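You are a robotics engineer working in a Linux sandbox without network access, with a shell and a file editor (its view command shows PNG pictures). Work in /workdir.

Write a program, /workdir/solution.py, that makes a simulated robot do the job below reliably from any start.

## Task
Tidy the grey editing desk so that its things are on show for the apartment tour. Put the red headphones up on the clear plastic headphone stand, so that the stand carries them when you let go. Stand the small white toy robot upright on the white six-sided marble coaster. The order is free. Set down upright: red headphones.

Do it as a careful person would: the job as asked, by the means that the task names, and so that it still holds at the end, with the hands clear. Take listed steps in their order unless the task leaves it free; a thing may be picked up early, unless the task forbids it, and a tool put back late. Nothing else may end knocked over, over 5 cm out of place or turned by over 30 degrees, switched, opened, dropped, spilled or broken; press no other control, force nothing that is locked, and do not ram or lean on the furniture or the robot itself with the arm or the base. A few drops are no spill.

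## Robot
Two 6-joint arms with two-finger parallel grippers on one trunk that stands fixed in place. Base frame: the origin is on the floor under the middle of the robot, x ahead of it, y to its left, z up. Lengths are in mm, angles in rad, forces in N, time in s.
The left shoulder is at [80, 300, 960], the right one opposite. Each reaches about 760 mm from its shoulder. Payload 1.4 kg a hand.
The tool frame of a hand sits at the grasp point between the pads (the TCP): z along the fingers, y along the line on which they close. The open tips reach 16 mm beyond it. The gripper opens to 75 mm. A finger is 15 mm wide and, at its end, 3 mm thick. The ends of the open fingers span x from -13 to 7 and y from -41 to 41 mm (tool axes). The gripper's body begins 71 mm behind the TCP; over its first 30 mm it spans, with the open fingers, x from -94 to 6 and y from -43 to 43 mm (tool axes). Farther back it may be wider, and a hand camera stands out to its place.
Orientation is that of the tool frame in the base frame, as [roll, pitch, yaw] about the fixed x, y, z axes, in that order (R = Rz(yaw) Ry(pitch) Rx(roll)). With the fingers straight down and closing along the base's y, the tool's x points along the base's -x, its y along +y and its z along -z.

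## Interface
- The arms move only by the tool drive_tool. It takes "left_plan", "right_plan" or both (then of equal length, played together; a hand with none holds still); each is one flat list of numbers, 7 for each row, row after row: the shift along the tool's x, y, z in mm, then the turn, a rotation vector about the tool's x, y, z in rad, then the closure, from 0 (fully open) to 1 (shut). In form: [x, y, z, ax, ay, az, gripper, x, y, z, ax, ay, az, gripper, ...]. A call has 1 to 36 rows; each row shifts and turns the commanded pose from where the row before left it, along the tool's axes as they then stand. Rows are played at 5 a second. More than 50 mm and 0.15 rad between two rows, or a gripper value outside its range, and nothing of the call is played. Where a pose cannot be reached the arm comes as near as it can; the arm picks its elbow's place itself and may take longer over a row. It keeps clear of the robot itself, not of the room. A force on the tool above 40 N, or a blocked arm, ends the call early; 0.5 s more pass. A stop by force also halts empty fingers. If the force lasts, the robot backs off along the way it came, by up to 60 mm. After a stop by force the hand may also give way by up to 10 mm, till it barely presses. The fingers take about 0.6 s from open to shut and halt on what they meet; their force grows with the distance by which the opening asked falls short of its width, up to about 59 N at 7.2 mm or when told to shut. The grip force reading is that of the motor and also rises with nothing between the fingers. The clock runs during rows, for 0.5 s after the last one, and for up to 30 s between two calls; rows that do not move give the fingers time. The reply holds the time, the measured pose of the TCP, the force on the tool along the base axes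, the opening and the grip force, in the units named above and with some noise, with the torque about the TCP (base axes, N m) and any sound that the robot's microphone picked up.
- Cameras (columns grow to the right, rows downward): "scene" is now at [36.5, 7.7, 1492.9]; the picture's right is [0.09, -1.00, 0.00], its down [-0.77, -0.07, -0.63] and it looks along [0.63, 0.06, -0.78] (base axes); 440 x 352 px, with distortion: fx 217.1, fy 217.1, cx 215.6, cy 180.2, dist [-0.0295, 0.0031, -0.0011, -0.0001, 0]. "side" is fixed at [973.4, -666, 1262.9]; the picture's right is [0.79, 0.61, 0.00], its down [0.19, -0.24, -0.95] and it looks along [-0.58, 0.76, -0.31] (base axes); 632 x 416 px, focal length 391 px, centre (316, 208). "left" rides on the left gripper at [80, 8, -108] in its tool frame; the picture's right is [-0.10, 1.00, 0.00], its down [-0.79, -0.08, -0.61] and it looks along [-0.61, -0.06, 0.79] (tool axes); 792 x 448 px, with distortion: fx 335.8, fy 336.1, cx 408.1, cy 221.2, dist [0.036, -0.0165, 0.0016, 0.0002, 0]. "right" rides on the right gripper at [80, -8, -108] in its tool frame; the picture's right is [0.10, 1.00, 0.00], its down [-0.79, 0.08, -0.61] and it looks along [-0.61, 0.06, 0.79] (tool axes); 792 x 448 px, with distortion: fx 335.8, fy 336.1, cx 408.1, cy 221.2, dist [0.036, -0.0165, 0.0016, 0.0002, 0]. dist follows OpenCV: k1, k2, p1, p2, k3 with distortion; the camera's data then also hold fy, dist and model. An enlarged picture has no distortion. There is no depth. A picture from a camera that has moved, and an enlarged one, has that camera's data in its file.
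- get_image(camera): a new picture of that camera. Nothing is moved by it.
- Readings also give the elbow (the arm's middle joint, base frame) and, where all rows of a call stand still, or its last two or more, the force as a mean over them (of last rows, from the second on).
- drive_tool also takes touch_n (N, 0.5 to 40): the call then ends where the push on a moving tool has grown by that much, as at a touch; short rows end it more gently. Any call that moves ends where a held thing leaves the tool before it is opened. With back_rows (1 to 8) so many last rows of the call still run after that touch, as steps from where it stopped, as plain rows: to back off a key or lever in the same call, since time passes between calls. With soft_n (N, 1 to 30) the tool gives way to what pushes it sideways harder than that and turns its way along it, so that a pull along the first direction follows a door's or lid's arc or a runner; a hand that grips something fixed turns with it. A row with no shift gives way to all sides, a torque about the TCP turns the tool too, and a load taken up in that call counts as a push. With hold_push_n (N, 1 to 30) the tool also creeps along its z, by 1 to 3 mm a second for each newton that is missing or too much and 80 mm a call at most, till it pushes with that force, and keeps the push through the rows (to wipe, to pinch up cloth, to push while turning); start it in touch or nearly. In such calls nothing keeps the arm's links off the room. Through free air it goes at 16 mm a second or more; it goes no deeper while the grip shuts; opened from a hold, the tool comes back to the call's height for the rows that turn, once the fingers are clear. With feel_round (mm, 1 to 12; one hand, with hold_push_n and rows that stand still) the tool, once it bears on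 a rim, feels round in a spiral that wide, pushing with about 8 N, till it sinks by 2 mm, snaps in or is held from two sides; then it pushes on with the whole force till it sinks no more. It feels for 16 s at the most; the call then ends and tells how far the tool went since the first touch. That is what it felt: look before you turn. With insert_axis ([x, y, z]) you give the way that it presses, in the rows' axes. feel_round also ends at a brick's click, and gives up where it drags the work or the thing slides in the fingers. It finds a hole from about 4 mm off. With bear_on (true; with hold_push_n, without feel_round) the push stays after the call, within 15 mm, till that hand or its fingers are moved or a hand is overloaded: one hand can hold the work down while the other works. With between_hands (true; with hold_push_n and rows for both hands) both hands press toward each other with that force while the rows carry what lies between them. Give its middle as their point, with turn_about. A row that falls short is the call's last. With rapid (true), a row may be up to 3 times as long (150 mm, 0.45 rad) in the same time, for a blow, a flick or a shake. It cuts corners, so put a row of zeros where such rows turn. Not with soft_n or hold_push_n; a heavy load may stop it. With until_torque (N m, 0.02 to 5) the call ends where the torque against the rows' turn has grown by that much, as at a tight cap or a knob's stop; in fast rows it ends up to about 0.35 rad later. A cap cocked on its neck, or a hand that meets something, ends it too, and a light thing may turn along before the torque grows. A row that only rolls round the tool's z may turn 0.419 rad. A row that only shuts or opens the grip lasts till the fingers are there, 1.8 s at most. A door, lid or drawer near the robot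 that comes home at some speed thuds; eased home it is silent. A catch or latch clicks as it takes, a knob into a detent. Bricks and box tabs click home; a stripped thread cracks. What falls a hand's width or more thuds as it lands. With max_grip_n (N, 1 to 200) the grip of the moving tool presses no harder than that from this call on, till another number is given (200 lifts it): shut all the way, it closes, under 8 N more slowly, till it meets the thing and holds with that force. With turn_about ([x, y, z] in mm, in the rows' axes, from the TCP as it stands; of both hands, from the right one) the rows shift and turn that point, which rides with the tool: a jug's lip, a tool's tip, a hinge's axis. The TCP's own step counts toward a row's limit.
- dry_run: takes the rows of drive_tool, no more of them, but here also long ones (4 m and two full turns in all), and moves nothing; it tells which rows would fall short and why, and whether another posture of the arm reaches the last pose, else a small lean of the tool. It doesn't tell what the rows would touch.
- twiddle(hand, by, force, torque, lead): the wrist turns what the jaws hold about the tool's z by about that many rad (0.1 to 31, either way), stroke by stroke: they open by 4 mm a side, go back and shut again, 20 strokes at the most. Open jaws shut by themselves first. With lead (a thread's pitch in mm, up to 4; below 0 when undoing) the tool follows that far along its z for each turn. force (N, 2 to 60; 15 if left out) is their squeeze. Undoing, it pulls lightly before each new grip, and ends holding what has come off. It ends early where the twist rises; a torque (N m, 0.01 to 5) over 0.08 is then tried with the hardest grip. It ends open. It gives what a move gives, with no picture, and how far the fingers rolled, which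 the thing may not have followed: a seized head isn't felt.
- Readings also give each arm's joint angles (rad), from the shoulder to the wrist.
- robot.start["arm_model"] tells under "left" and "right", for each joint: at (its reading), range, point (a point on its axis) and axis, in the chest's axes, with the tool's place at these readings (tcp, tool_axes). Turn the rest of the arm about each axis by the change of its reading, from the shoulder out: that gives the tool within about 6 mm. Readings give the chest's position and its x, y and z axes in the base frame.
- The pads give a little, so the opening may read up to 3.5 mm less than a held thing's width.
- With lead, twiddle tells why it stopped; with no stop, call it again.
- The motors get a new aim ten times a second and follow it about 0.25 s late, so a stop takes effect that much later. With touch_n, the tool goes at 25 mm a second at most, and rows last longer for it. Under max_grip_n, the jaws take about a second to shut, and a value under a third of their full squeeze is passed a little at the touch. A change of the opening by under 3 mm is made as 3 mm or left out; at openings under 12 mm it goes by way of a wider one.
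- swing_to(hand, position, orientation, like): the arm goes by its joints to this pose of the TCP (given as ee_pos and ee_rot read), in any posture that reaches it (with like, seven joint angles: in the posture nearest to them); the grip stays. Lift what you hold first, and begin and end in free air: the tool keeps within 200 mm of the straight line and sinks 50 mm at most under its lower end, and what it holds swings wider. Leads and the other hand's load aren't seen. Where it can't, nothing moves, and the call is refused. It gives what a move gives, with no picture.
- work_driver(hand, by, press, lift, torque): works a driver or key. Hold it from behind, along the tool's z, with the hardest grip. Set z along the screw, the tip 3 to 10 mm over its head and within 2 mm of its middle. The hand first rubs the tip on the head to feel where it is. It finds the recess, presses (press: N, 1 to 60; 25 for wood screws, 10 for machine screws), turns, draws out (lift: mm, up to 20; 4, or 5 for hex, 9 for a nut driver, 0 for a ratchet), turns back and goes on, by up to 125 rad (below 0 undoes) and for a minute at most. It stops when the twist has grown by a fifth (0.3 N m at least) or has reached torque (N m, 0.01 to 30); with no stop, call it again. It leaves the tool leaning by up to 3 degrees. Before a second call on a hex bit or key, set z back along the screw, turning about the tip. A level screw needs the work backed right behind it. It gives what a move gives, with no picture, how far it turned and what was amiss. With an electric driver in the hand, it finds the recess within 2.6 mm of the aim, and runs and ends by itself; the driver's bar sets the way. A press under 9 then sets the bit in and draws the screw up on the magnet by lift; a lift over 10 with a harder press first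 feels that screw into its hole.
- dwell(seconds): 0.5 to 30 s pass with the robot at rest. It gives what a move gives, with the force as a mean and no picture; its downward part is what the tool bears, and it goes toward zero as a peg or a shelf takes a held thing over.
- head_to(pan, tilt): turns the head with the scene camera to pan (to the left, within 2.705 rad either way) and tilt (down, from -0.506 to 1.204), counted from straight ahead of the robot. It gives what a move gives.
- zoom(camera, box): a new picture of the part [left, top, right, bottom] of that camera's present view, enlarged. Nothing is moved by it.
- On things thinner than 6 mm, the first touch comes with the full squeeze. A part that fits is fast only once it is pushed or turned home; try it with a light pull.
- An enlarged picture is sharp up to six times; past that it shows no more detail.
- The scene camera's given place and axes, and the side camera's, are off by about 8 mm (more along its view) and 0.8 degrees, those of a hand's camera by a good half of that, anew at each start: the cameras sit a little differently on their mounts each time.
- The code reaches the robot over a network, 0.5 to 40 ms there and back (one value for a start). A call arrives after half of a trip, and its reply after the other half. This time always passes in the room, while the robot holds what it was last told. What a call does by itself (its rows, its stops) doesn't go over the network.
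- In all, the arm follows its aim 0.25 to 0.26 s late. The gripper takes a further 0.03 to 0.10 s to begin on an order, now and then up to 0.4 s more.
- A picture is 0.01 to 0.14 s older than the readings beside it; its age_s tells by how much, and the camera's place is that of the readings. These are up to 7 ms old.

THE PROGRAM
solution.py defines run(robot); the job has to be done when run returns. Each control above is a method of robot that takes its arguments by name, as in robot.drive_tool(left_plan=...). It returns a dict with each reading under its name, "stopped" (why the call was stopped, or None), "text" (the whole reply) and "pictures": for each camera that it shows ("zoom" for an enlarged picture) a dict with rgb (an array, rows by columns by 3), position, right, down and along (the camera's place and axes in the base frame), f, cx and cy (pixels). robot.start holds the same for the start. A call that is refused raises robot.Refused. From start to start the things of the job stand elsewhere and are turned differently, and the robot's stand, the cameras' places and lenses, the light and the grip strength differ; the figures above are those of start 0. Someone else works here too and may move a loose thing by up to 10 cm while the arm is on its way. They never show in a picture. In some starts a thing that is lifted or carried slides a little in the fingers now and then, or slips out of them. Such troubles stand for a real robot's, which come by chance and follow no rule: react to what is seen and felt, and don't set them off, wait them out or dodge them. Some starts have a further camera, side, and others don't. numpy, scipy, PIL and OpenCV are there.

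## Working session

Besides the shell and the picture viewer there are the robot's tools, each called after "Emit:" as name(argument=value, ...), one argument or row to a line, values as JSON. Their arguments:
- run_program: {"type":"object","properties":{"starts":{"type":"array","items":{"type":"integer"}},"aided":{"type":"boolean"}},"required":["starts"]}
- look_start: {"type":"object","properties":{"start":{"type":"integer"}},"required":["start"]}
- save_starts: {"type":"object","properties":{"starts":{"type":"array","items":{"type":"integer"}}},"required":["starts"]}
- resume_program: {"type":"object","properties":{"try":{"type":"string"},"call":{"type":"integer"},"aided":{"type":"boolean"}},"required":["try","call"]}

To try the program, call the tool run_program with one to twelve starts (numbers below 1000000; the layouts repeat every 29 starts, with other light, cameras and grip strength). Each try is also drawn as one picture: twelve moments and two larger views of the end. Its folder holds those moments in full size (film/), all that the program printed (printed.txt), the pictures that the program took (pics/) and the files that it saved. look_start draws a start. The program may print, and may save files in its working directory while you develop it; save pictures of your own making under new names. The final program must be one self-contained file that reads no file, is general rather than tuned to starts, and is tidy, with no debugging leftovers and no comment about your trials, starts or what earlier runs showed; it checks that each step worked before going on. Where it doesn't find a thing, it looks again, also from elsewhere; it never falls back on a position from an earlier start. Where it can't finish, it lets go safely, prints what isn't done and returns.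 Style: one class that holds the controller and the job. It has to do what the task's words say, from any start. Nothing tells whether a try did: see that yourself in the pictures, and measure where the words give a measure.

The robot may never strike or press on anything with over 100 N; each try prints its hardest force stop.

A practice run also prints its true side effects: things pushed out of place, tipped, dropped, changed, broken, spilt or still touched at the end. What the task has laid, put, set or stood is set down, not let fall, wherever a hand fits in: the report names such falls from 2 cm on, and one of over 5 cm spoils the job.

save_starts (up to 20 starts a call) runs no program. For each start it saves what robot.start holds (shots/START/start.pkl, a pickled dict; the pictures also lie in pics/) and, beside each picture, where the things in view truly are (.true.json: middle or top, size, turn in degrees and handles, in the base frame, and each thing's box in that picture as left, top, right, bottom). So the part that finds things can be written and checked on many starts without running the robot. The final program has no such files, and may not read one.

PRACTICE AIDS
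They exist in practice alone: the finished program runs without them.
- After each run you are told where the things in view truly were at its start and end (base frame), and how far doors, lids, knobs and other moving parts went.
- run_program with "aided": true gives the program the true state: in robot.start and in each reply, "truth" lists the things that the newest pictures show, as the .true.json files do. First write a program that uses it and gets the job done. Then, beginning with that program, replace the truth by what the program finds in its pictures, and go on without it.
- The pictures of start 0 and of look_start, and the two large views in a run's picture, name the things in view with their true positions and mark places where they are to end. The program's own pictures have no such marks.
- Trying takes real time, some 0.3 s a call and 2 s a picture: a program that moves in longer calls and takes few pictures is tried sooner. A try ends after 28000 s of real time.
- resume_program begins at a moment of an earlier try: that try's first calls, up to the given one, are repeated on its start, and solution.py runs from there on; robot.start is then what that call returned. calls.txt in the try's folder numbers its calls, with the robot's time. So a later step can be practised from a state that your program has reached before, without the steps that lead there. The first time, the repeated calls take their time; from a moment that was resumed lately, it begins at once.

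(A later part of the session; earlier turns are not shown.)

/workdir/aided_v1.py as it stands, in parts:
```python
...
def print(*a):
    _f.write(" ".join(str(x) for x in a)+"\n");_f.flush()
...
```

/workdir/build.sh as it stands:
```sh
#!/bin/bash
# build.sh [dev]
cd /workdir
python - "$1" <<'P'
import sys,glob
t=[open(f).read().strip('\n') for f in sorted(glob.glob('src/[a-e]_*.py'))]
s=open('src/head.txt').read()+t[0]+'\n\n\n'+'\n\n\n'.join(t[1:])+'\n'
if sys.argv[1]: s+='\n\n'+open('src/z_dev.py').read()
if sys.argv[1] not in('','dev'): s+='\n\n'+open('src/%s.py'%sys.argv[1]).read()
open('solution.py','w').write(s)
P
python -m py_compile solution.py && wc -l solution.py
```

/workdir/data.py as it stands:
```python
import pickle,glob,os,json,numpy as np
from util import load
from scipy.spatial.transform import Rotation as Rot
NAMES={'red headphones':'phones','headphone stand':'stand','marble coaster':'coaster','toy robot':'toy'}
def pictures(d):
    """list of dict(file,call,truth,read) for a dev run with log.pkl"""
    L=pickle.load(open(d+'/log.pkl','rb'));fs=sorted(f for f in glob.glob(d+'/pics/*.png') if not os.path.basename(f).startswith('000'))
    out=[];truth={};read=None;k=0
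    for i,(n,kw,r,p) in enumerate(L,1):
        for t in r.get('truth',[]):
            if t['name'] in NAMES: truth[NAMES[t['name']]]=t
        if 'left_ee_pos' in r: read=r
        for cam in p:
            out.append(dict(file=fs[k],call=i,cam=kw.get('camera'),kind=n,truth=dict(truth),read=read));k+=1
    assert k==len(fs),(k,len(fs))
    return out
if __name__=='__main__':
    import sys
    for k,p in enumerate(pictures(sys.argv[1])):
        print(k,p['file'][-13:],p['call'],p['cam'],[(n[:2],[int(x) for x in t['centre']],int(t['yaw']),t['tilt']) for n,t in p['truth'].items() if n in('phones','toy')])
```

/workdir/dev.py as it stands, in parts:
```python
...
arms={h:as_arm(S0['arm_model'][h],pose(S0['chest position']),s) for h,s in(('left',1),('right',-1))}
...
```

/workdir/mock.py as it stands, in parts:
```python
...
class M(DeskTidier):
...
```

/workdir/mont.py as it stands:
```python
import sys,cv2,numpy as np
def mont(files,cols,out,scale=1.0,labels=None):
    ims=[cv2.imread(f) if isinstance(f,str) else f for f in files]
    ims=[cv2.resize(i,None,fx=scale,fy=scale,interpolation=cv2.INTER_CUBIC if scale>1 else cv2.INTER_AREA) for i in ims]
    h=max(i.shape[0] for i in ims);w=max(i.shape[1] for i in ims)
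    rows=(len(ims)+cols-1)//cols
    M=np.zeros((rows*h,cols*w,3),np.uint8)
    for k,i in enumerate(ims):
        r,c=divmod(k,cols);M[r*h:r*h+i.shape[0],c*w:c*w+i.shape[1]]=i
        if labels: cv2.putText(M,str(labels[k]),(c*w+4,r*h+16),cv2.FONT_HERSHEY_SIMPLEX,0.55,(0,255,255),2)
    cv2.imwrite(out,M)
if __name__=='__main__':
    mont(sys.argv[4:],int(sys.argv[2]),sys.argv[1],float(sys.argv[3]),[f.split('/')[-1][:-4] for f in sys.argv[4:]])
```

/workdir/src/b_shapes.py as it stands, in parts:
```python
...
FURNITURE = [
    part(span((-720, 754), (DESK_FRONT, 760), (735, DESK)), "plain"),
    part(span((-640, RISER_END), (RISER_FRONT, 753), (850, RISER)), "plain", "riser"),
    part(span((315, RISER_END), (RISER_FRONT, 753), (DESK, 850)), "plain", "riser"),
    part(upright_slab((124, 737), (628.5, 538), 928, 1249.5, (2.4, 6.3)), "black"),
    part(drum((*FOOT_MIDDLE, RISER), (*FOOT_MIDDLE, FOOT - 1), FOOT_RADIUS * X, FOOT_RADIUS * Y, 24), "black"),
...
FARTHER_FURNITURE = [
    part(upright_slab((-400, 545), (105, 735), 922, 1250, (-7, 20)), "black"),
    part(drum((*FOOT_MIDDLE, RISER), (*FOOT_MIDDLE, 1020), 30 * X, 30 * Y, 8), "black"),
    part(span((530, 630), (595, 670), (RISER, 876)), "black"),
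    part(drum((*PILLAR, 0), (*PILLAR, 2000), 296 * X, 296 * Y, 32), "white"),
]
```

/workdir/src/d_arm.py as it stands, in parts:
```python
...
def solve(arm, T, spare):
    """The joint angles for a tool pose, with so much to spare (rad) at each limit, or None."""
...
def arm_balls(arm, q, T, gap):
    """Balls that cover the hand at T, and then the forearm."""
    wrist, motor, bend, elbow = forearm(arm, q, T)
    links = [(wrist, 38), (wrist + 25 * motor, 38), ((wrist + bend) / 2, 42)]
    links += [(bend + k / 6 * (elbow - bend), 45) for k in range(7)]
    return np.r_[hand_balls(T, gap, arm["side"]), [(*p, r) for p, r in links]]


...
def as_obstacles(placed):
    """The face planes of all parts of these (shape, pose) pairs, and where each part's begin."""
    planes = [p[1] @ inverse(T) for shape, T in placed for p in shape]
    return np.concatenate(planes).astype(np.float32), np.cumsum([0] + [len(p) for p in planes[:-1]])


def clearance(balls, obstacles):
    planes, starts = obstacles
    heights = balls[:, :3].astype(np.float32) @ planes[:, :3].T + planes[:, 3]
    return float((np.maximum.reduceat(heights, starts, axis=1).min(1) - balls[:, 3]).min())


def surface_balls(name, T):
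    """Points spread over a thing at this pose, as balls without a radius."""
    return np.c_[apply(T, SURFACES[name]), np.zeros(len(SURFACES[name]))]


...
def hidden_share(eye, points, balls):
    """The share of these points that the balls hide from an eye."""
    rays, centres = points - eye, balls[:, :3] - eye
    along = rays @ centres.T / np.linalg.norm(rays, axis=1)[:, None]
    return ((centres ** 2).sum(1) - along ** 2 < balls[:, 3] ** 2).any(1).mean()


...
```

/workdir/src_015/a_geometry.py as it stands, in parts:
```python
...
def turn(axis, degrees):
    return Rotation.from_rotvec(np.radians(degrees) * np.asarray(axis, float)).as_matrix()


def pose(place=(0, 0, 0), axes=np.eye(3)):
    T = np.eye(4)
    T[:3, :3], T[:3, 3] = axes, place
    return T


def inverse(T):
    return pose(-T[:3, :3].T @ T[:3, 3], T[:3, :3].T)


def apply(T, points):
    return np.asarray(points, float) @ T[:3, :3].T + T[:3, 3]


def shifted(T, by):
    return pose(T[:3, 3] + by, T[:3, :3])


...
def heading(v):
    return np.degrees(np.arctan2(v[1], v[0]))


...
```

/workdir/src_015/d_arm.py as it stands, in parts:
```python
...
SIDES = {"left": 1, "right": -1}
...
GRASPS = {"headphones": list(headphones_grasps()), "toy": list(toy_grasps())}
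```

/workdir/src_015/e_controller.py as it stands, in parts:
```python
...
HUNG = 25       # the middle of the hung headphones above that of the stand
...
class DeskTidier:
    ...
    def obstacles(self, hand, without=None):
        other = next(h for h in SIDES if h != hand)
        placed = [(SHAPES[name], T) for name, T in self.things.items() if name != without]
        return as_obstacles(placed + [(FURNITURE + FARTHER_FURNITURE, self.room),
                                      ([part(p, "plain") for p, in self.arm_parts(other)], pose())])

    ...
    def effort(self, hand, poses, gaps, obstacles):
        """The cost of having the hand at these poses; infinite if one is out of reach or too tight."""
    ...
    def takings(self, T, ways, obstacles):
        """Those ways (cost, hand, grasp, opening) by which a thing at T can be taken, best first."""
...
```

```bash
cd /workdir && cat src/z_dev.py src/inject.py src/droptest.py; cat mock.py mc.py mc2.py ed.py d.sh summ2.py
```

```text
# ======== development only
import pickle, time, traceback
np.set_printoptions(precision=1, suppress=True, linewidth=220)
_f = open("dev.txt", "w"); _log = []; _truth = {}; _depth = [0]
_N = {'red headphones': 'headphones', 'headphone stand': 'stand', 'marble coaster': 'coaster', 'toy robot': 'toy'}
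def _p(*a):
    _f.write("%3d " % len(_log) + "  " * _depth[0] + " ".join(str(x) for x in a) + "\n"); _f.flush()
def _s(T):
    if T is None: return "None"
    return "%s yaw %d tilt %.1f" % (T[:3, 3], heading(T[:3, 0]), tilt(T))
def _t(name):
    t = _truth.get(name)
    return "" if t is None else " TRUE %s yaw %d tilt %d" % (np.array(t['centre']), t['yaw'], t['tilt'])
_call = DeskTidier.call
def call(self, control, **k):
    r = _call(self, control, **k)
    _log.append((control, k, {a: b for a, b in r.items() if a != 'pictures'}, list(r.get('pictures', {}))))
    for t in r.get('truth', []):
        if t['name'] in _N: _truth[_N[t['name']]] = t
    extra = [l for l in r['text'].split('\n') if not l.startswith(('left_', 'right_', 'chest', 'head', 'time', 'truth', 'left joints', 'right joints'))]
    if control == 'drive_tool':
        h = 'left' if 'left_plan' in k else 'right'
        _p("drive", h, len(k[h + '_plan']) // 7, "t=%.0f" % r['time_s'], self.tool(h)[:3, 3], "F", r[h + '_ft_force'], "gap", r[h + '_finger_gap'],
           ("load " + _s(self.load()) + _t(self.held)) if self.held else "", ("!!! %s" % extra) if extra else "")
    return r
DeskTidier.call = call
_search = search
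def search(shape, view, guesses, *a, **k):
    t = time.process_time(); T, s = _search(shape, view, guesses, *a, **k)
    name = next((n for n in SHAPES if SHAPES[n] is shape), 'room' if shape is FURNITURE else 'fingers')
    _p("search", name, len(guesses), "%.2f" % s, _s(T), _t(name), "%.1fs" % (time.process_time() - t))
    return T, s
def _wrap(name, after=None):
    f = getattr(DeskTidier, name)
    def g(self, *a, **k):
        _p(name, *[x for x in a if isinstance(x, (str, int, float, bool))]); _depth[0] += 1
        try: r = f(self, *a, **k)
        except RuntimeError as e:
            _depth[0] -= 1; _p("XX", name, e); raise
        _depth[0] -= 1
        if after: _p("->", after(self, r, *a))
        return r
    setattr(DeskTidier, name, g)
for _n in "survey pick draw_clear lower let_go hang set_down put_aside clear_hands locate travel give_up".split(): _wrap(_n)
_wrap("confirm", lambda s, r, name, *a: "%s %s %s%s" % (r, name, _s(s.things.get(name)), _t(name)))
_wrap("sight", lambda s, r, h, name, *a: "%s bias %s lean %s mount %.2f" % (_s(s.things[name]), s.bias, np.degrees(Rotation.from_matrix(s.lean[h][:3, :3]).as_rotvec()), s.mounts[h][1]))
_wrap("plan", lambda s, r, name: "%s g%d stop %s" % (r[0], [i for i, x in enumerate(GRASPS[name]) if x[1] is r[1]][0], _s(r[3])))
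_wrap("carry", lambda s, r, *a: _s(r))
_wrap("watch", lambda s, r: "%.1f" % r)
_wrap("is_on_base", lambda s, r, name, T: "%s off %s" % (r, (apply(T, CROWN) - CROWN - HUNG * Z if name == "headphones" else T[:3, 3] - STOOD * Z) - s.things[BASES[name]][:3, 3]))
def run(robot):
    t = time.process_time()
    try: DeskTidier(robot).work()
    except Exception:
        _p(traceback.format_exc()); print(traceback.format_exc()[-600:])
    finally:
        pickle.dump(_log, open('log.pkl', 'wb')); print("calls", len(_log), "cpu %.0f" % (time.process_time() - t))
# ======== fault injection (development only)
import zlib
_WHAT, _ROWS, _STOP = "toy", (1, 16), False
_call2 = DeskTidier.call
_st = {"rows": 0, "at": None}
def call2(self, control, **k):
    if _st["at"] is None:
        rng = np.random.default_rng(zlib.crc32(self.robot.start["text"].encode())); _st["at"] = int(rng.integers(*_ROWS))
    if control == "drive_tool" and self.held == _WHAT and _st["rows"] >= 0:
        key = self.hand + "_plan"; rows = np.array(k[key]).reshape(-1, 7)
        i = _st["at"] + 7 - _st["rows"]; _st["rows"] += len(rows)
        if i < len(rows):
            rows[max(i, 0):max(i, 0) + 3, 6] = 1 - (self.gap(self.hand) + 6) / 75
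            rows = np.r_[rows[:max(i, 0) + 3], [[0, 0, 0, 0, 0, 0, rows[max(i, 0), 6]]] * 2, [[0, 0, 0, 0, 0, 0, 1]] * 3]
            _st["rows"] = -1; at = self.load()[:3, 3]
            r = _call2(self, control, **{key: rows.ravel().tolist()})
            self.aim[self.hand] = self.read(self.hand); at = self.load()[:3, 3]
            _call2(self, "get_image", camera="scene")
            print("INJECTED at", apply(inverse(self.room), at), "->", apply(inverse(self.room), _truth[_WHAT]["centre"]), _truth[_WHAT]["tilt"])
            if _STOP: raise KeyboardInterrupt
            return dict(r, stopped="the held thing left the tool", text="the held thing left the tool") if self.gap(self.hand) < 25 else r
    return _call2(self, control, **k)
DeskTidier.call = call2
# drop the toy only, several heights
exec('# ======== fault injection (development only)\nimport zlib\n_WHAT, _ROWS, _STOP = "toy", (1, 16), False\n_call2 = DeskTidier.call\n_st = {"rows": 0, "at": None}\ndef call2(self, control, **k):\n    if _st["at"] is None:\n        rng = np.random.default_rng(zlib.crc32(self.robot.start["text"].encode())); _st["at"] = int(rng.integers(*_ROWS))\n    if control == "drive_tool" and self.held == _WHAT and _st["rows"] >= 0:\n        key = self.hand + "_plan"; rows = np.array(k[key]).reshape(-1, 7)\n        i = _st["at"] + 7 - _st["rows"]; _st["rows"] += len(rows)\n        if i < len(rows):\n            rows[max(i, 0):max(i, 0) + 3, 6] = 1 - (self.gap(self.hand) + 6) / 75\n            rows = np.r_[rows[:max(i, 0) + 3], [[0, 0, 0, 0, 0, 0, rows[max(i, 0), 6]]] * 2, [[0, 0, 0, 0, 0, 0, 1]] * 3]\n            _st["rows"] = -1; at = self.load()[:3, 3]\n            r = _call2(self, control, **{key: rows.ravel().tolist()})\n            self.aim[self.hand] = self.read(self.hand); at = self.load()[:3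, 3]\n            _call2(self, "get_image", camera="scene")\n            print("INJECTED at", apply(inverse(self.room), at), "->", apply(inverse(self.room), _truth[_WHAT]["centre"]), _truth[_WHAT]["tilt"])\n            if _STOP: raise KeyboardInterrupt\n            return dict(r, stopped="the held thing left the tool", text="the held thing left the tool") if self.gap(self.hand) < 25 else r\n    return _call2(self, control, **k)\nDeskTidier.call = call2\n')
_STOP = True
BASES = {"toy": "coaster", "headphones": "stand"}
_run = run
def run(robot):
    try: _run(robot)
    except KeyboardInterrupt: pass
from dev import *
import sys,copy
N={'red headphones':'headphones','headphone stand':'stand','marble coaster':'coaster','toy robot':'toy'}
def layout(s):
    T={}
    for f in glob.glob(f'shots/{s}/pics/*.true.json'):
        for t in json.load(open(f))['things']:
            if t['name'] in N:T[N[t['name']]]=truthT(t)
    return T
class R:
    Refused=KeyError
    start=S0
class M(DeskTidier):
    def __init__(s,n):
        R.start=copy.copy(S0);super().__init__(R)
        s.things=layout(n);off=s.things['headphones'][:3,3]-(425,28,794)
        s.room=pose((off[0],off[1],0),turn(Z,-45));s.scene={'camera':pose((36,0,1493))}
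        for h in SIDES:s.put(h,PARKS[h])
    def put(s,h,T):
        T=s.as_read(h,T);q=solve(s.arms[h],T,-.05);s.reading[h+'_ee_pos']=T[:3,3];s.reading[h+'_ee_rot']=Rotation.from_matrix(T[:3,:3]).as_euler('xyz')
        s.reading[h+'_joint angles']=np.insert(q,2,0)
    def go(s,h,T):
        t=time.time();p=s.route(h,T);ob=s.obstacles(h)
        s.out+=' | %d/%d %.1fs'%(milestones(p)[-1],apart(p[0],p[-1]),time.time()-t)
        if s.held:s.out+=' top %d'%max((P@s.grip)[2,3] for P in p)
        s.put(h,T)
    def job(s,name):
        s.out=''
        for rnd in range(3):
            t=time.time();h,g,o,stop=s.plan(name)
            gi=[i for i,x in enumerate(GRASPS[name]) if x[1] is g][0]
            s.out+=' %s g%d %s%.1fs'%(h,gi,'STOP ' if stop is not None else '',time.time()-t)
            G=s.things[name]@g;s.go(h,s.approach(h,G)[0]);s.hand,s.held,s.grip=h,name,inverse(g);s.things.pop(name)
            s.reading[h+'_finger_gap']=o
            s.put(h,shifted(G,30*Z-10*G[:3,2]*(1,1,0)))
            c,goal=s.best_end(name,h,s.grip,o,s.ends(name,h,s.grip) if stop is None else [(0,stop)],s.obstacles(h))
            if goal is None: s.out+=' NOGOAL';return
            B=s.things[BASES[name]][:3,3]
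            s.out+=' cost %.1f az %d off %d tilt %d'%(c,heading((goal@g)[:3,2]),np.linalg.norm((goal[:3,3]-B)[:2]),tilt(goal))
            s.go(h,s.hover(name,goal)@g);s.held=None;s.things[name]=goal;s.reading[h+'_finger_gap']=75
            s.put(h,goal@g@pose(-75*Z));s.go(h,s.as_seen(h,PARKS[h]))
            if stop is None:return
if __name__=='__main__':
    for n in range(29):
        m=M(n)
        for name in BASES:
            try:m.job(name)
            except RuntimeError as e:m.out+=' !! %s'%e
            print(n,name[:3],m.out)
from mock import *
import collections
what=sys.argv[1];N_=int(sys.argv[2]);seed=int(sys.argv[3]) if len(sys.argv)>3 else 0
rng=np.random.default_rng(seed);res=collections.Counter()
def gi(name,g):return [i for i,x in enumerate(GRASPS[name]) if x[1] is g][0]
k=0
while k<N_:
    n=int(rng.integers(29));m=M(n);m.bias=rng.normal(0,1,3)*(12,5,4)
    d=np.zeros(3)
    if what!='none':
        a=rng.uniform(0,6.28);d=rng.uniform(40,100)*np.array([np.cos(a),np.sin(a),0]);T=m.things[what]
        T=shifted(turned(T,Z,rng.uniform(-20,20),T[:3,3]),d)
        T[2,3]=m.grounded(what,T[None,:3,3])[0,2]+RESTS[what][0][1]
        P=apply(T,np.concatenate([p[0] for p in SHAPES[what]]));r=apply(inverse(m.room),P)
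        if r[:,1].min()<DESK_FRONT+5 or r[:,0].max()>DESK_END:continue
        others=as_obstacles([(FURNITURE[1:]+FARTHER_FURNITURE,m.room)]+[(SHAPES[o],X_) for o,X_ in m.things.items() if o!=what])
        if clearance(np.c_[P+(0,0,5),np.zeros(len(P))],others)<3:continue
        if what=='toy' and (r[:,1].min()<RISER_FRONT):continue
        m.things[what]=T
    k+=1
    for name in BASES:
        if what!='none' and what not in(name,BASES[name]):
            m.things[name]=shifted(m.things[BASES[name]],(HUNG if name=='headphones' else STOOD)*Z);continue
        try:m.job(name)
        except RuntimeError as e:m.out+=' !! %s'%e
        bad='!!' in m.out or 'NOGOAL' in m.out
        res[name,'bad' if bad else ' '.join(w for w in m.out.split() if w in('left','right','STOP') or w[0]=='g')]+=1
        if bad:print(n,name,d[:2],'bias',m.bias,m.things.get(what,pose())[:3,3],m.out[-120:]);break
for k_,v in sorted(res.items()):print(k_,v)
from mock import *
import collections
from multiprocessing import Pool
what=sys.argv[1];N_=int(sys.argv[2])
def one(seed):
    rng=np.random.default_rng(seed)
    while True:
        n=int(rng.integers(29));m=M(n)
        if what=='toy':m.things['headphones']=pose(m.things['stand'][:3,3]+HUNG*Z,turn(Z,80))
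        a,b=m.things[what][:3,3],m.things[BASES[what]][:3,3]
        p=a+rng.uniform(0,1)**2*(b-a)+rng.normal(0,110 if what=='toy' else 60,3)
        k=rng.choice([1,2,3,4],p=[.4,.4,.1,.1]) if what=='toy' else rng.integers(2)
        axes,height,_=RESTS[what][k if what=='toy' else 0]
        T=pose(m.grounded(what,p[None])[0]+height*Z,turn(Z,rng.uniform(0,360))@axes)
        P=apply(T,np.concatenate([p[0] for p in SHAPES[what]]));r=apply(inverse(m.room),P);c=apply(inverse(m.room),T[:3,3])
        if c[1]<DESK_FRONT+20 or c[0]>DESK_END-20 or c[1]>720:continue
        if c[2]>850 and (c[1]<RISER_FRONT+15 or c[0]>RISER_END-15):continue
        others=as_obstacles([(FURNITURE[1:]+FARTHER_FURNITURE,m.room)]+[(SHAPES[o],X_) for o,X_ in m.things.items() if o!=what])
        if clearance(np.c_[P+(0,0,5),np.zeros(len(P))],others)<0:continue
        break
    m.things[what]=T;t=time.time()
    try:m.job(what)
    except RuntimeError as e:m.out+=' !! %s'%e
    bad='!!' in m.out or 'NOGOAL' in m.out
    return c,apply(inverse(m.room),apply(T,40*Z)),k,bad,m.out,time.time()-t
with Pool(2) as pool:R_=pool.map(one,range(N_),1)
im=np.full((650,900,3),255,np.uint8);px=lambda p:(int(p[0]+100),int(800-p[1]))
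for pts,*_ in FURNITURE+FARTHER_FURNITURE:cv2.polylines(im,[cv2.convexHull(np.array([px(p) for p in pts]))],True,(150,150,150))
for c,h,k,bad,out,t in R_:
    col=(0,0,255) if bad and 'no hand' in out else (255,0,255) if bad else (0,160,255) if 'STOP' in out else (0,160,0)
    cv2.arrowedLine(im,px(2*c-h),px(h),col,1 if k>2 else 2,cv2.LINE_AA,tipLength=.25)
cv2.imwrite('v/cover.png',im)
print('bad',np.mean([r[3] for r in R_]),'stop',np.mean(['STOP' in r[4] for r in R_]),'time',np.mean([r[5] for r in R_]),max(r[5] for r in R_))
for i,r in enumerate(R_):
    if r[3] and 'no hand' not in r[4]:print(i,r[0],r[4][-200:])
class Ed:
    def __init__(s,p='/workdir/src/e_controller.py'):s.p=p;s.s=open(p).read()
    def rep(s,a,b):
        assert s.s.count(a)==1,(s.s.count(a),a)
        s.s=s.s.replace(a,b)
    def fn(s,name,text):
        import re
        m=re.search(r'^( *)def %s\(.*?(?=^\1def |^\1# ---|^def |^class |\Z)'%name,s.s,re.S|re.M);assert m,name
        tail=m.group(0)[len(m.group(0).rstrip('\n')):]
        s.s=s.s[:m.start()]+(text.strip('\n')+tail if text.strip() else '')+s.s[m.end():]
    def save(s):open(s.p,'w').write(s.s)
#!/bin/bash
# d.sh run from to
awk -v a=${2:-0} -v b=${3:-9999} '$1>=a && $1<=b' runs/$1/dev.txt | grep -v '^ *[0-9]* *\(confirm\|watch\|is_on_base\|locate\|clear_hands\)' | grep -v -- '-> True \(stand\|coaster\)' | sed 's/  */ /g; s/\[ /[/g' | cut -c1-${4:-200}
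import sys,glob,re,collections
for d in sorted(glob.glob('runs/%s_start*'%sys.argv[1])):
    t=open(d+'/printed.txt').read();c=collections.Counter(l[:90] for l in t.split('\n') if l.startswith(('Setback','Not done')))
    s=''
    try:
        D=open(d+'/dev.txt').read().split('\n')
        big=[(l.split()[0],l.split()[-1]) for l in D if re.match(r'^ *\d+ +-> [\d.]+$',l) and float(l.split()[-1])>9]
        s=str(big)+str([l.split('->')[1].split(' stop')[0] for l in D if re.search(r'-> (left|right) g',l)])
    except FileNotFoundError:pass
    print(d[5:],s,dict(c))
```

```bash
cd /workdir && ls runs | tail -30; grep -h "!!!" runs/*/dev.txt | sed 's/.*!!!//' | cut -c1-420 | sed 's/[0-9][0-9.]*/N/g' | sort | uniq -c | sort -rn | head -20; grep -h "out of reach" runs/015_start201*/dev.txt | head -5 | cut -c1-600
```

```text
013_start11
013_start12
013_start15
013_start16
013_start17
013_start18
013_start2
013_start20
013_start21
013_start23
013_start6
013_start7
014_start11
014_start12
014_start15
014_start2
014_start6
014_start7
015_start201
015_start202
015_start203
015_start204
015_start205
015_start206
015_start207
015_start208
015_start209
015_start210
015_start211
015_start212
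    102  ['stops so far: N']
     24  ['right hand out of reach, approached as far as the arm can: row N (row N: joint N at its end (N is at the shoulder); short by N mm and N rad)']
      4  ['the right wrist leant on something, up to N N', 'stops so far: N', 'stopped in row N (right hand): the arm was blocked; the commanded pose is now the measured one']
      4  ["right hand out of reach, approached as far as the arm can: row N (row N: the arm can't take that pose from this posture; short by N mm and N rad)"]
      3  ['stopped in row N (left hand): the held thing left the tool; the commanded pose is now the measured one']
      2  ['the right wrist leant on something, up to N N', 'stops so far: N', 'stopped in row N (right hand): the arm was blocked (hand on something outside); the commanded pose is now the measured one']
      2  ['left hand out of reach, approached as far as the arm can: row N (row N: the arm is stretched; short by N mm and N rad)']
      1  ['the right wrist leant on something, up to N N', 'stops so far: N', 'stopped in row N (right hand): the arm was blocked (forearm on something outside); the commanded pose is now the measured one']
      1  ['stops so far: N', 'stopped in row N (right hand): the arm was blocked; the commanded pose is now the measured one']
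      1  ['heard: thud, thud, thud']
      1  ['heard: thud']
      1  ['heard: thud', 'stopped in row N (left hand): the held thing left the tool; the commanded pose is now the measured one']
      1  ["right hand out of reach, approached as far as the arm can: row N (row N: the arm can't take that pose from this posture; short by N mm and N rad)", 'stops so far: N']
167   drive right 4 t=158 [ 780.1 -263.4  991.2] F [0.7, -0.7, -3.4] gap 25.5 load [ 773.1 -180.6  942.1] yaw 98 tilt 0.9 !!! ["right hand out of reach, approached as far as the arm can: row 1 (row 1: the arm can't take that pose from this posture; short by 4.0 mm and 0.017 rad)"]
172     drive right 14 t=163 [ 760.1 -268.1  989.4] F [10.3, 1.6, -6.4] gap 25.5 load [ 758.6 -185.7  931.8] yaw 97 tilt 1.1 !!! ['right hand out of reach, approached as far as the arm can: row 4 (row 4: joint 4 at its end (1 is at the shoulder); short by 6.0 mm and 0.0 rad)']
174     drive right 8 t=165 [ 759.6 -266.7  978.9] F [8.3, 1.9, -7.4] gap 25.5 load [ 756.9 -182.8  930.3] yaw 97 tilt 1.7 !!! ['right hand out of reach, approached as far as the arm can: row 1 (row 1: joint 4 at its end (1 is at the shoulder); short by 7.0 mm and 0.035 rad)']
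176     drive right 15 t=166 [ 760.  -265.8  981. ] F [7.9, 0.7, -7.0] gap 25.5 load [ 753.1 -182.1  926.1] yaw 97 tilt 2.4 !!! ['right hand out of reach, approached as far as the arm can: row 1 (row 1: joint 4 at its end (1 is at the shoulder); short by 7.0 mm and 0.035 rad)']
178     drive right 22 t=168 [ 759.6 -264.   981.5] F [-4.1, -0.7, -1.9] gap 25.5 load [ 749.8 -180.1  927.3] yaw 97 tilt 3.2 !!! ['right hand out of reach, approached as far as the arm can: row 1 (row 1: joint 4 at its end (1 is at the shoulder); short by 7.0 mm and 0.035 rad)']
```

```bash
cd /workdir && export OMP_NUM_THREADS=1 OPENBLAS_NUM_THREADS=1 && ./build.sh && cat dev.py && cat > t7.py <<'E'
from mock import *
n=int(sys.argv[1]);m=M(n);name='headphones'
S=m.things['stand'];print('stand',apply(inverse(m.room),S[:3,3]),heading(S[:3,0]),'phones',apply(inverse(m.room),m.things[name][:3,3]), 'coaster',apply(inverse(m.room),m.things['coaster'][:3,3]))
obs={h:m.obstacles(h,name) for h in SIDES}
ways=[(c,h,g,o) for c,g,o in GRASPS[name] for h in SIDES]
tk=m.takings(m.things[name],ways,obs)
gi=lambda g:[i for i,x in enumerate(GRASPS[name]) if x[1] is g][0]
print([(round(c,1),h,gi(g)) for c,h,g,o in tk])
fur=as_obstacles([(FURNITURE[1:]+FARTHER_FURNITURE,m.room)])
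eye=m.scene['camera'][:3,3]
for c,h,g,o in tk[:10]:
    out=[]
    for yaw in range(0,360,6):
      for off in (0,10,-10):
        goal=pose(S[:3,3]+HUNG*Z,turn(Z,yaw))@pose(off*Y);G=goal@g
        cl=clearance(surface_balls(name,goal),fur)
        if cl<5:continue
        for lift in (28,72):
            hov=goal@pose((0,105-off,lift))
            e=m.effort(h,[hov@g,shifted(G,lift*Z),G,G@pose(-75*Z)],[o,o,56,56],obs[h])
            c2=min(clearance(surface_balls(name,goal@pose((0,b,lift))),fur) for b in (0,35,70,105))
            if e<np.inf and c2>5:
                q=solve(m.arms[h],shifted(G,lift*Z),0)
                hid=hidden_share(eye,surface_balls(name,shifted(goal,lift*Z))[:,:3],arm_balls(m.arms[h],q,shifted(G,lift*Z),o))
                out.append('y%d/%d/L%d e%.1f cl%d/%d h%.2f'%(yaw,off,lift,e,cl,c2,hid));break
    print(h,gi(g),round(c,1),out)
E
python t7.py 27
```

```text
1308 solution.py
import numpy as np,cv2,glob,pickle,json,time,os
for _f in sorted(glob.glob('/workdir/src/[a-e]_*.py')): exec(compile(open(_f).read(),_f,'exec'))
from util import load
from data import pictures
from mont import mont
np.set_printoptions(precision=1,suppress=True,linewidth=200)
def V(f):
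    p=load(f);v=as_view(p);v['file']=f
    v['bgr']=np.clip(np.exp(np.dstack([v['image'][...,0]-(v['image'][...,1]+v['image'][...,2])/3+k for k in (v['image'][...,2],0,v['image'][...,1])]))-25,0,255).astype(np.uint8)
    return v
def truthT(t,sign=1): return pose(t['centre'],turn(Z,t['yaw'])@turn(X,sign*t['tilt']))
COL=[(255,255,255),(0,255,0),(0,255,0),(0,255,255),(0,255,0),(255,0,255),(0,0,255),(0,128,255),(255,255,0),(255,0,0)]
def draw(v,items,s=2,crop=True,size=None,count=400,gamma=0.8,text=None):
    im=cv2.resize((255*(v['bgr']/255.)**gamma).astype(np.uint8),None,fx=s,fy=s,interpolation=cv2.INTER_CUBIC);allp=[]
    im[cv2.resize(v['open'],None,fx=s,fy=s,interpolation=cv2.INTER_NEAREST)==0,0]=160
    for shape,T in items:
        pl,n,r=outline(shape,T,v,count);px=(project(v,T,pl)+.5)*s-.5;allp.append(px)
        for q,k in zip(px,r):
            if np.abs(q).max()<1e4:cv2.circle(im,tuple(int(round(x*8)) for x in q),7,COL[k],-1,cv2.LINE_AA,3)
    if crop and allp and len(np.concatenate(allp)):
        q=np.concatenate(allp);c=(q.min(0)+q.max(0))/2;h=(q.max(0)-q.min(0)).max()/2+15*s
        a=np.maximum(c-h,0).astype(int);b=np.maximum(c+h,a+10).astype(int);cr=im[a[1]:b[1],a[0]:b[0]]
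        if cr.size:im=cr
    if size:k=size/max(im.shape[:2]);im=cv2.resize(im,None,fx=k,fy=k,interpolation=cv2.INTER_AREA if k<1 else cv2.INTER_CUBIC)
    if text:cv2.putText(im,text,(3,14),0,0.45,(0,0,0),3);cv2.putText(im,text,(3,14),0,0.45,(0,255,255),1)
    return im
def dT(A,B):
    d=difference(A,B);d[3:]=np.degrees(d[3:]);return d
S0=pickle.load(open('/workdir/shots/0/start.pkl','rb'))
arms={h:as_arm(S0['arm_model'][h],pose(S0['chest position']),s) for h,s in(('left',1),('right',-1))}
def cov(v,read,m=3):
    for h in arms:v=covered(v,arm_shape(arms[h],np.array(read[h+'_joint angles'])[JOINTS],tcp(dict(read=read),h),read[h+'_finger_gap']),pose(),m)
    return v
def tcp(q,h='right'):return pose(q['read'][h+'_ee_pos'],Rotation.from_euler('xyz',q['read'][h+'_ee_rot']).as_matrix())
GOOD=['runs/007_start%d'%n for n in(3,5,8,19,22,25,31,47,116)]
stand [699.3 434.9 880. ] -146.0 phones [280.7 320.3 794. ] coaster [514.1 297.7 765. ]
[(np.float64(0.9), 'right', 0), (np.float64(1.8), 'right', 3), (np.float64(2.6), 'right', 1), (np.float64(3.3), 'left', 5), (np.float64(3.4), 'right', 5), (np.float64(3.6), 'right', 7), (np.float64(5.1), 'right', 10), (np.float64(6.5), 'right', 12), (np.float64(6.9), 'left', 12), (np.float64(7.9), 'right', 14), (np.float64(8.1), 'left', 14)]
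right 0 0.9 []
right 3 1.8 ['y54/-10/L72 e2.8 cl7/8 h0.49']
right 1 2.6 []
left 5 3.3 []
right 5 3.4 []
right 7 3.6 []
right 10 5.1 []
right 12 6.5 ['y54/-10/L72 e2.2 cl7/8 h0.48']
left 12 6.9 []
right 14 7.9 []
```

```bash
cd /workdir && export OMP_NUM_THREADS=1 OPENBLAS_NUM_THREADS=1 && cat > t8.py <<'E'
from mock import *
n=int(sys.argv[1]);m=M(n);name='headphones'
S=m.things['stand'];print(S[:3,3])
obs={h:m.obstacles(h,name) for h in SIDES}
fur=as_obstacles([(FURNITURE[1:]+FARTHER_FURNITURE,m.room)])
eye=m.scene['camera'][:3,3]
for i,(c,g,o) in enumerate(GRASPS[name]):print(i,round(c,1),g[:3,3],g[:3,2].round(2),end=' | ')
print()
for yaw in range(0,186,6):
    s='%3d '%yaw
    for off in (-16,-10,0,10,16):
        goal=pose(S[:3,3]+HUNG*Z,turn(Z,yaw))@pose(off*Y);s+='%4d'%clearance(surface_balls(name,goal),fur)
    goal=pose(S[:3,3]+HUNG*Z,turn(Z,yaw))
    s+='  ins %4d %4d '%tuple(min(clearance(surface_balls(name,goal@pose((0,b,lift))),fur) for b in (35,70,105)) for lift in(28,72))
    for i,(c,g,o) in enumerate(GRASPS[name]):
        G=goal@g;lift=28;hov=goal@pose((0,105,lift));h='right'
        e=m.effort(h,[hov@g,shifted(G,lift*Z),G,G@pose(-75*Z)],[o,o,56,56],obs[h])
        if e<12:
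            q=solve(m.arms[h],shifted(G,lift*Z),0)
            hid=hidden_share(eye,surface_balls(name,shifted(goal,lift*Z))[:,:3],arm_balls(m.arms[h],q,shifted(G,lift*Z),o))
            s+=' g%d:%d/%d'%(i,e,hid*100)
    print(s)
E
python t8.py 27
```

```text
[ 802. -187.  880.]
0 0.0 [-85.   0.  48.] [ 0. -1.  0.] | 1 1.5 [-85.   0.  48.] [-0.1 -1.  -0.2] | 2 3.5 [-85.   0.  48.] [-0.1 -1.  -0.2] | 3 1.5 [-85.   0.  48.] [ 0.1 -1.   0.2] | 4 5.0 [-85.   0.  48.] [-0.1 -0.9 -0.5] | 5 3.0 [-85.   0.  48.] [ 0.1 -0.9  0.5] | 6 6.5 [-85.   0.  48.] [-0.2 -0.7 -0.7] | 7 2.0 [-69.   0.  75.] [ 0. -1.  0.] | 8 4.0 [-69.   0.  75.] [ 0. -1.  0.] | 9 5.5 [-69.   0.  75.] [-0.2 -1.  -0.2] | 10 3.5 [-69.   0.  75.] [ 0.2 -1.   0.2] | 11 7.0 [-69.   0.  75.] [-0.3 -0.9 -0.4] | 12 5.0 [-69.   0.  75.] [ 0.3 -0.9  0.4] | 13 8.5 [-69.   0.  75.] [-0.5 -0.7 -0.5] | 14 6.5 [-69.   0.  75.] [ 0.5 -0.7  0.5] | 15 0.0 [85.  0. 48.] [ 0. -1.  0.] | 16 1.5 [85.  0. 48.] [ 0.1 -1.  -0.2] | 17 3.5 [85.  0. 48.] [ 0.1 -1.  -0.2] | 18 1.5 [85.  0. 48.] [-0.1 -1.   0.2] | 19 5.0 [85.  0. 48.] [ 0.1 -0.9 -0.5] | 20 3.0 [85.  0. 48.] [-0.1 -0.9  0.5] | 21 6.5 [85.  0. 48.] [ 0.2 -0.7 -0.7] | 22 2.0 [69.  0. 75.] [ 0. -1.  0.] | 23 4.0 [69.  0. 75.] [ 0. -1.  0.] | 24 5.5 [69.  0. 75.] [ 0.2 -1.  -0.2] | 25 3.5 [69.  0. 75.] [-0.2 -1.   0.2] | 26 7.0 [69.  0. 75.] [ 0.3 -0.9 -0.4] | 27 5.0 [69.  0. 75.] [-0.3 -0.9  0.4] | 28 8.5 [69.  0. 75.] [ 0.5 -0.7 -0.5] | 29 6.5 [69.  0. 75.] [-0.5 -0.7  0.5] | 
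  0   41  41  34  27  23  ins  -20    2 
  6   42  40  32  24  19  ins  -21   -2 
 12   41  36  27  19  14  ins  -24   -3 
 18   38  32  23  14   9  ins  -26   -1 
 24   34  28  19  10   4  ins  -26   -2 
 30   30  24  15   5   0  ins  -23   -3 
 36   26  20  11   2  -2  ins  -19   -2 
 42   23  17   7  -2  -5  ins  -12    2  g3:4/66 g12:2/63
 48   18  12   2  -5  -7  ins   -7    2  g3:2/58 g10:3/66
 54   13   7  -2  -6  -8  ins   -3   10  g3:2/47
 60    8   2  -2  -4  -4  ins   -1   11  g3:1/43
 66    3   0  -4  -3  -3  ins    0   12  g3:1/36
 72    0  -3  -2  -3  -3  ins    1   14  g0:3/30 g3:0/24 g10:2/38
 78   -1   0  -2  -2  -1  ins    3   16  g0:2/19 g3:0/16 g10:1/25 g12:2/19
 84    0  -3  -2   0   0  ins    3   18  g0:1/14 g3:0/12 g10:2/18 g12:1/15
 90   -1  -2   0   0  -2  ins    5   20  g0:1/12 g3:0/9 g10:1/13 g12:1/12 g25:3/58
 96   -3   1   0  -1   3  ins    8   24  g0:2/10 g3:1/8 g10:2/10 g12:2/9 g15:2/67 g18:0/55 g25:2/62
102    0   0  -2   2   0  ins   11   27  g0:3/9 g3:2/7 g18:0/65
108    0  -2   1  -1   0  ins   14   27  g18:0/69 g27:2/65
114   -3  -2  -2   0   3  ins   18   29  g18:1/66 g25:2/47 g27:1/58
120   -4  -4  -3   2   5  ins   24   34  g18:1/59 g25:1/43
126   -6  -7   0   4  10  ins   29   38  g18:1/53 g25:1/39
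132   -8  -4   0  10  16  ins   35   40  g15:2/39 g18:1/47 g25:2/37
138   -5  -3   4  14  20  ins   39   42  g15:2/34 g18:1/44
144   -3   0   9  18  24  ins   43   45  g15:2/33 g18:1/37
150    0   3  12  22  28  ins   45   46  g15:4/28 g18:2/25
156    2   8  17  26  32  ins   45   50  g18:3/18 g27:2/13
162    7  12  21  30  35  ins   45   52 
168   12  17  25  34  39  ins   45   55 
174   17  22  30  37  40  ins   45   57 
180   23  27  34  41  41  ins   45   59 
```

```bash
cd /workdir && ls shots/27/pics runs/015_start201* | head -40
```

```text
runs/015_start201:
calls.txt
dev.txt
film
film.png
log.pkl
pics
printed.txt
solution.py

shots/27/pics:
000_left.json
000_left.png
000_left.true.json
000_right.json
000_right.png
000_right.true.json
000_scene.json
000_scene.png
000_scene.true.json
000_side.json
000_side.png
000_side.true.json
```

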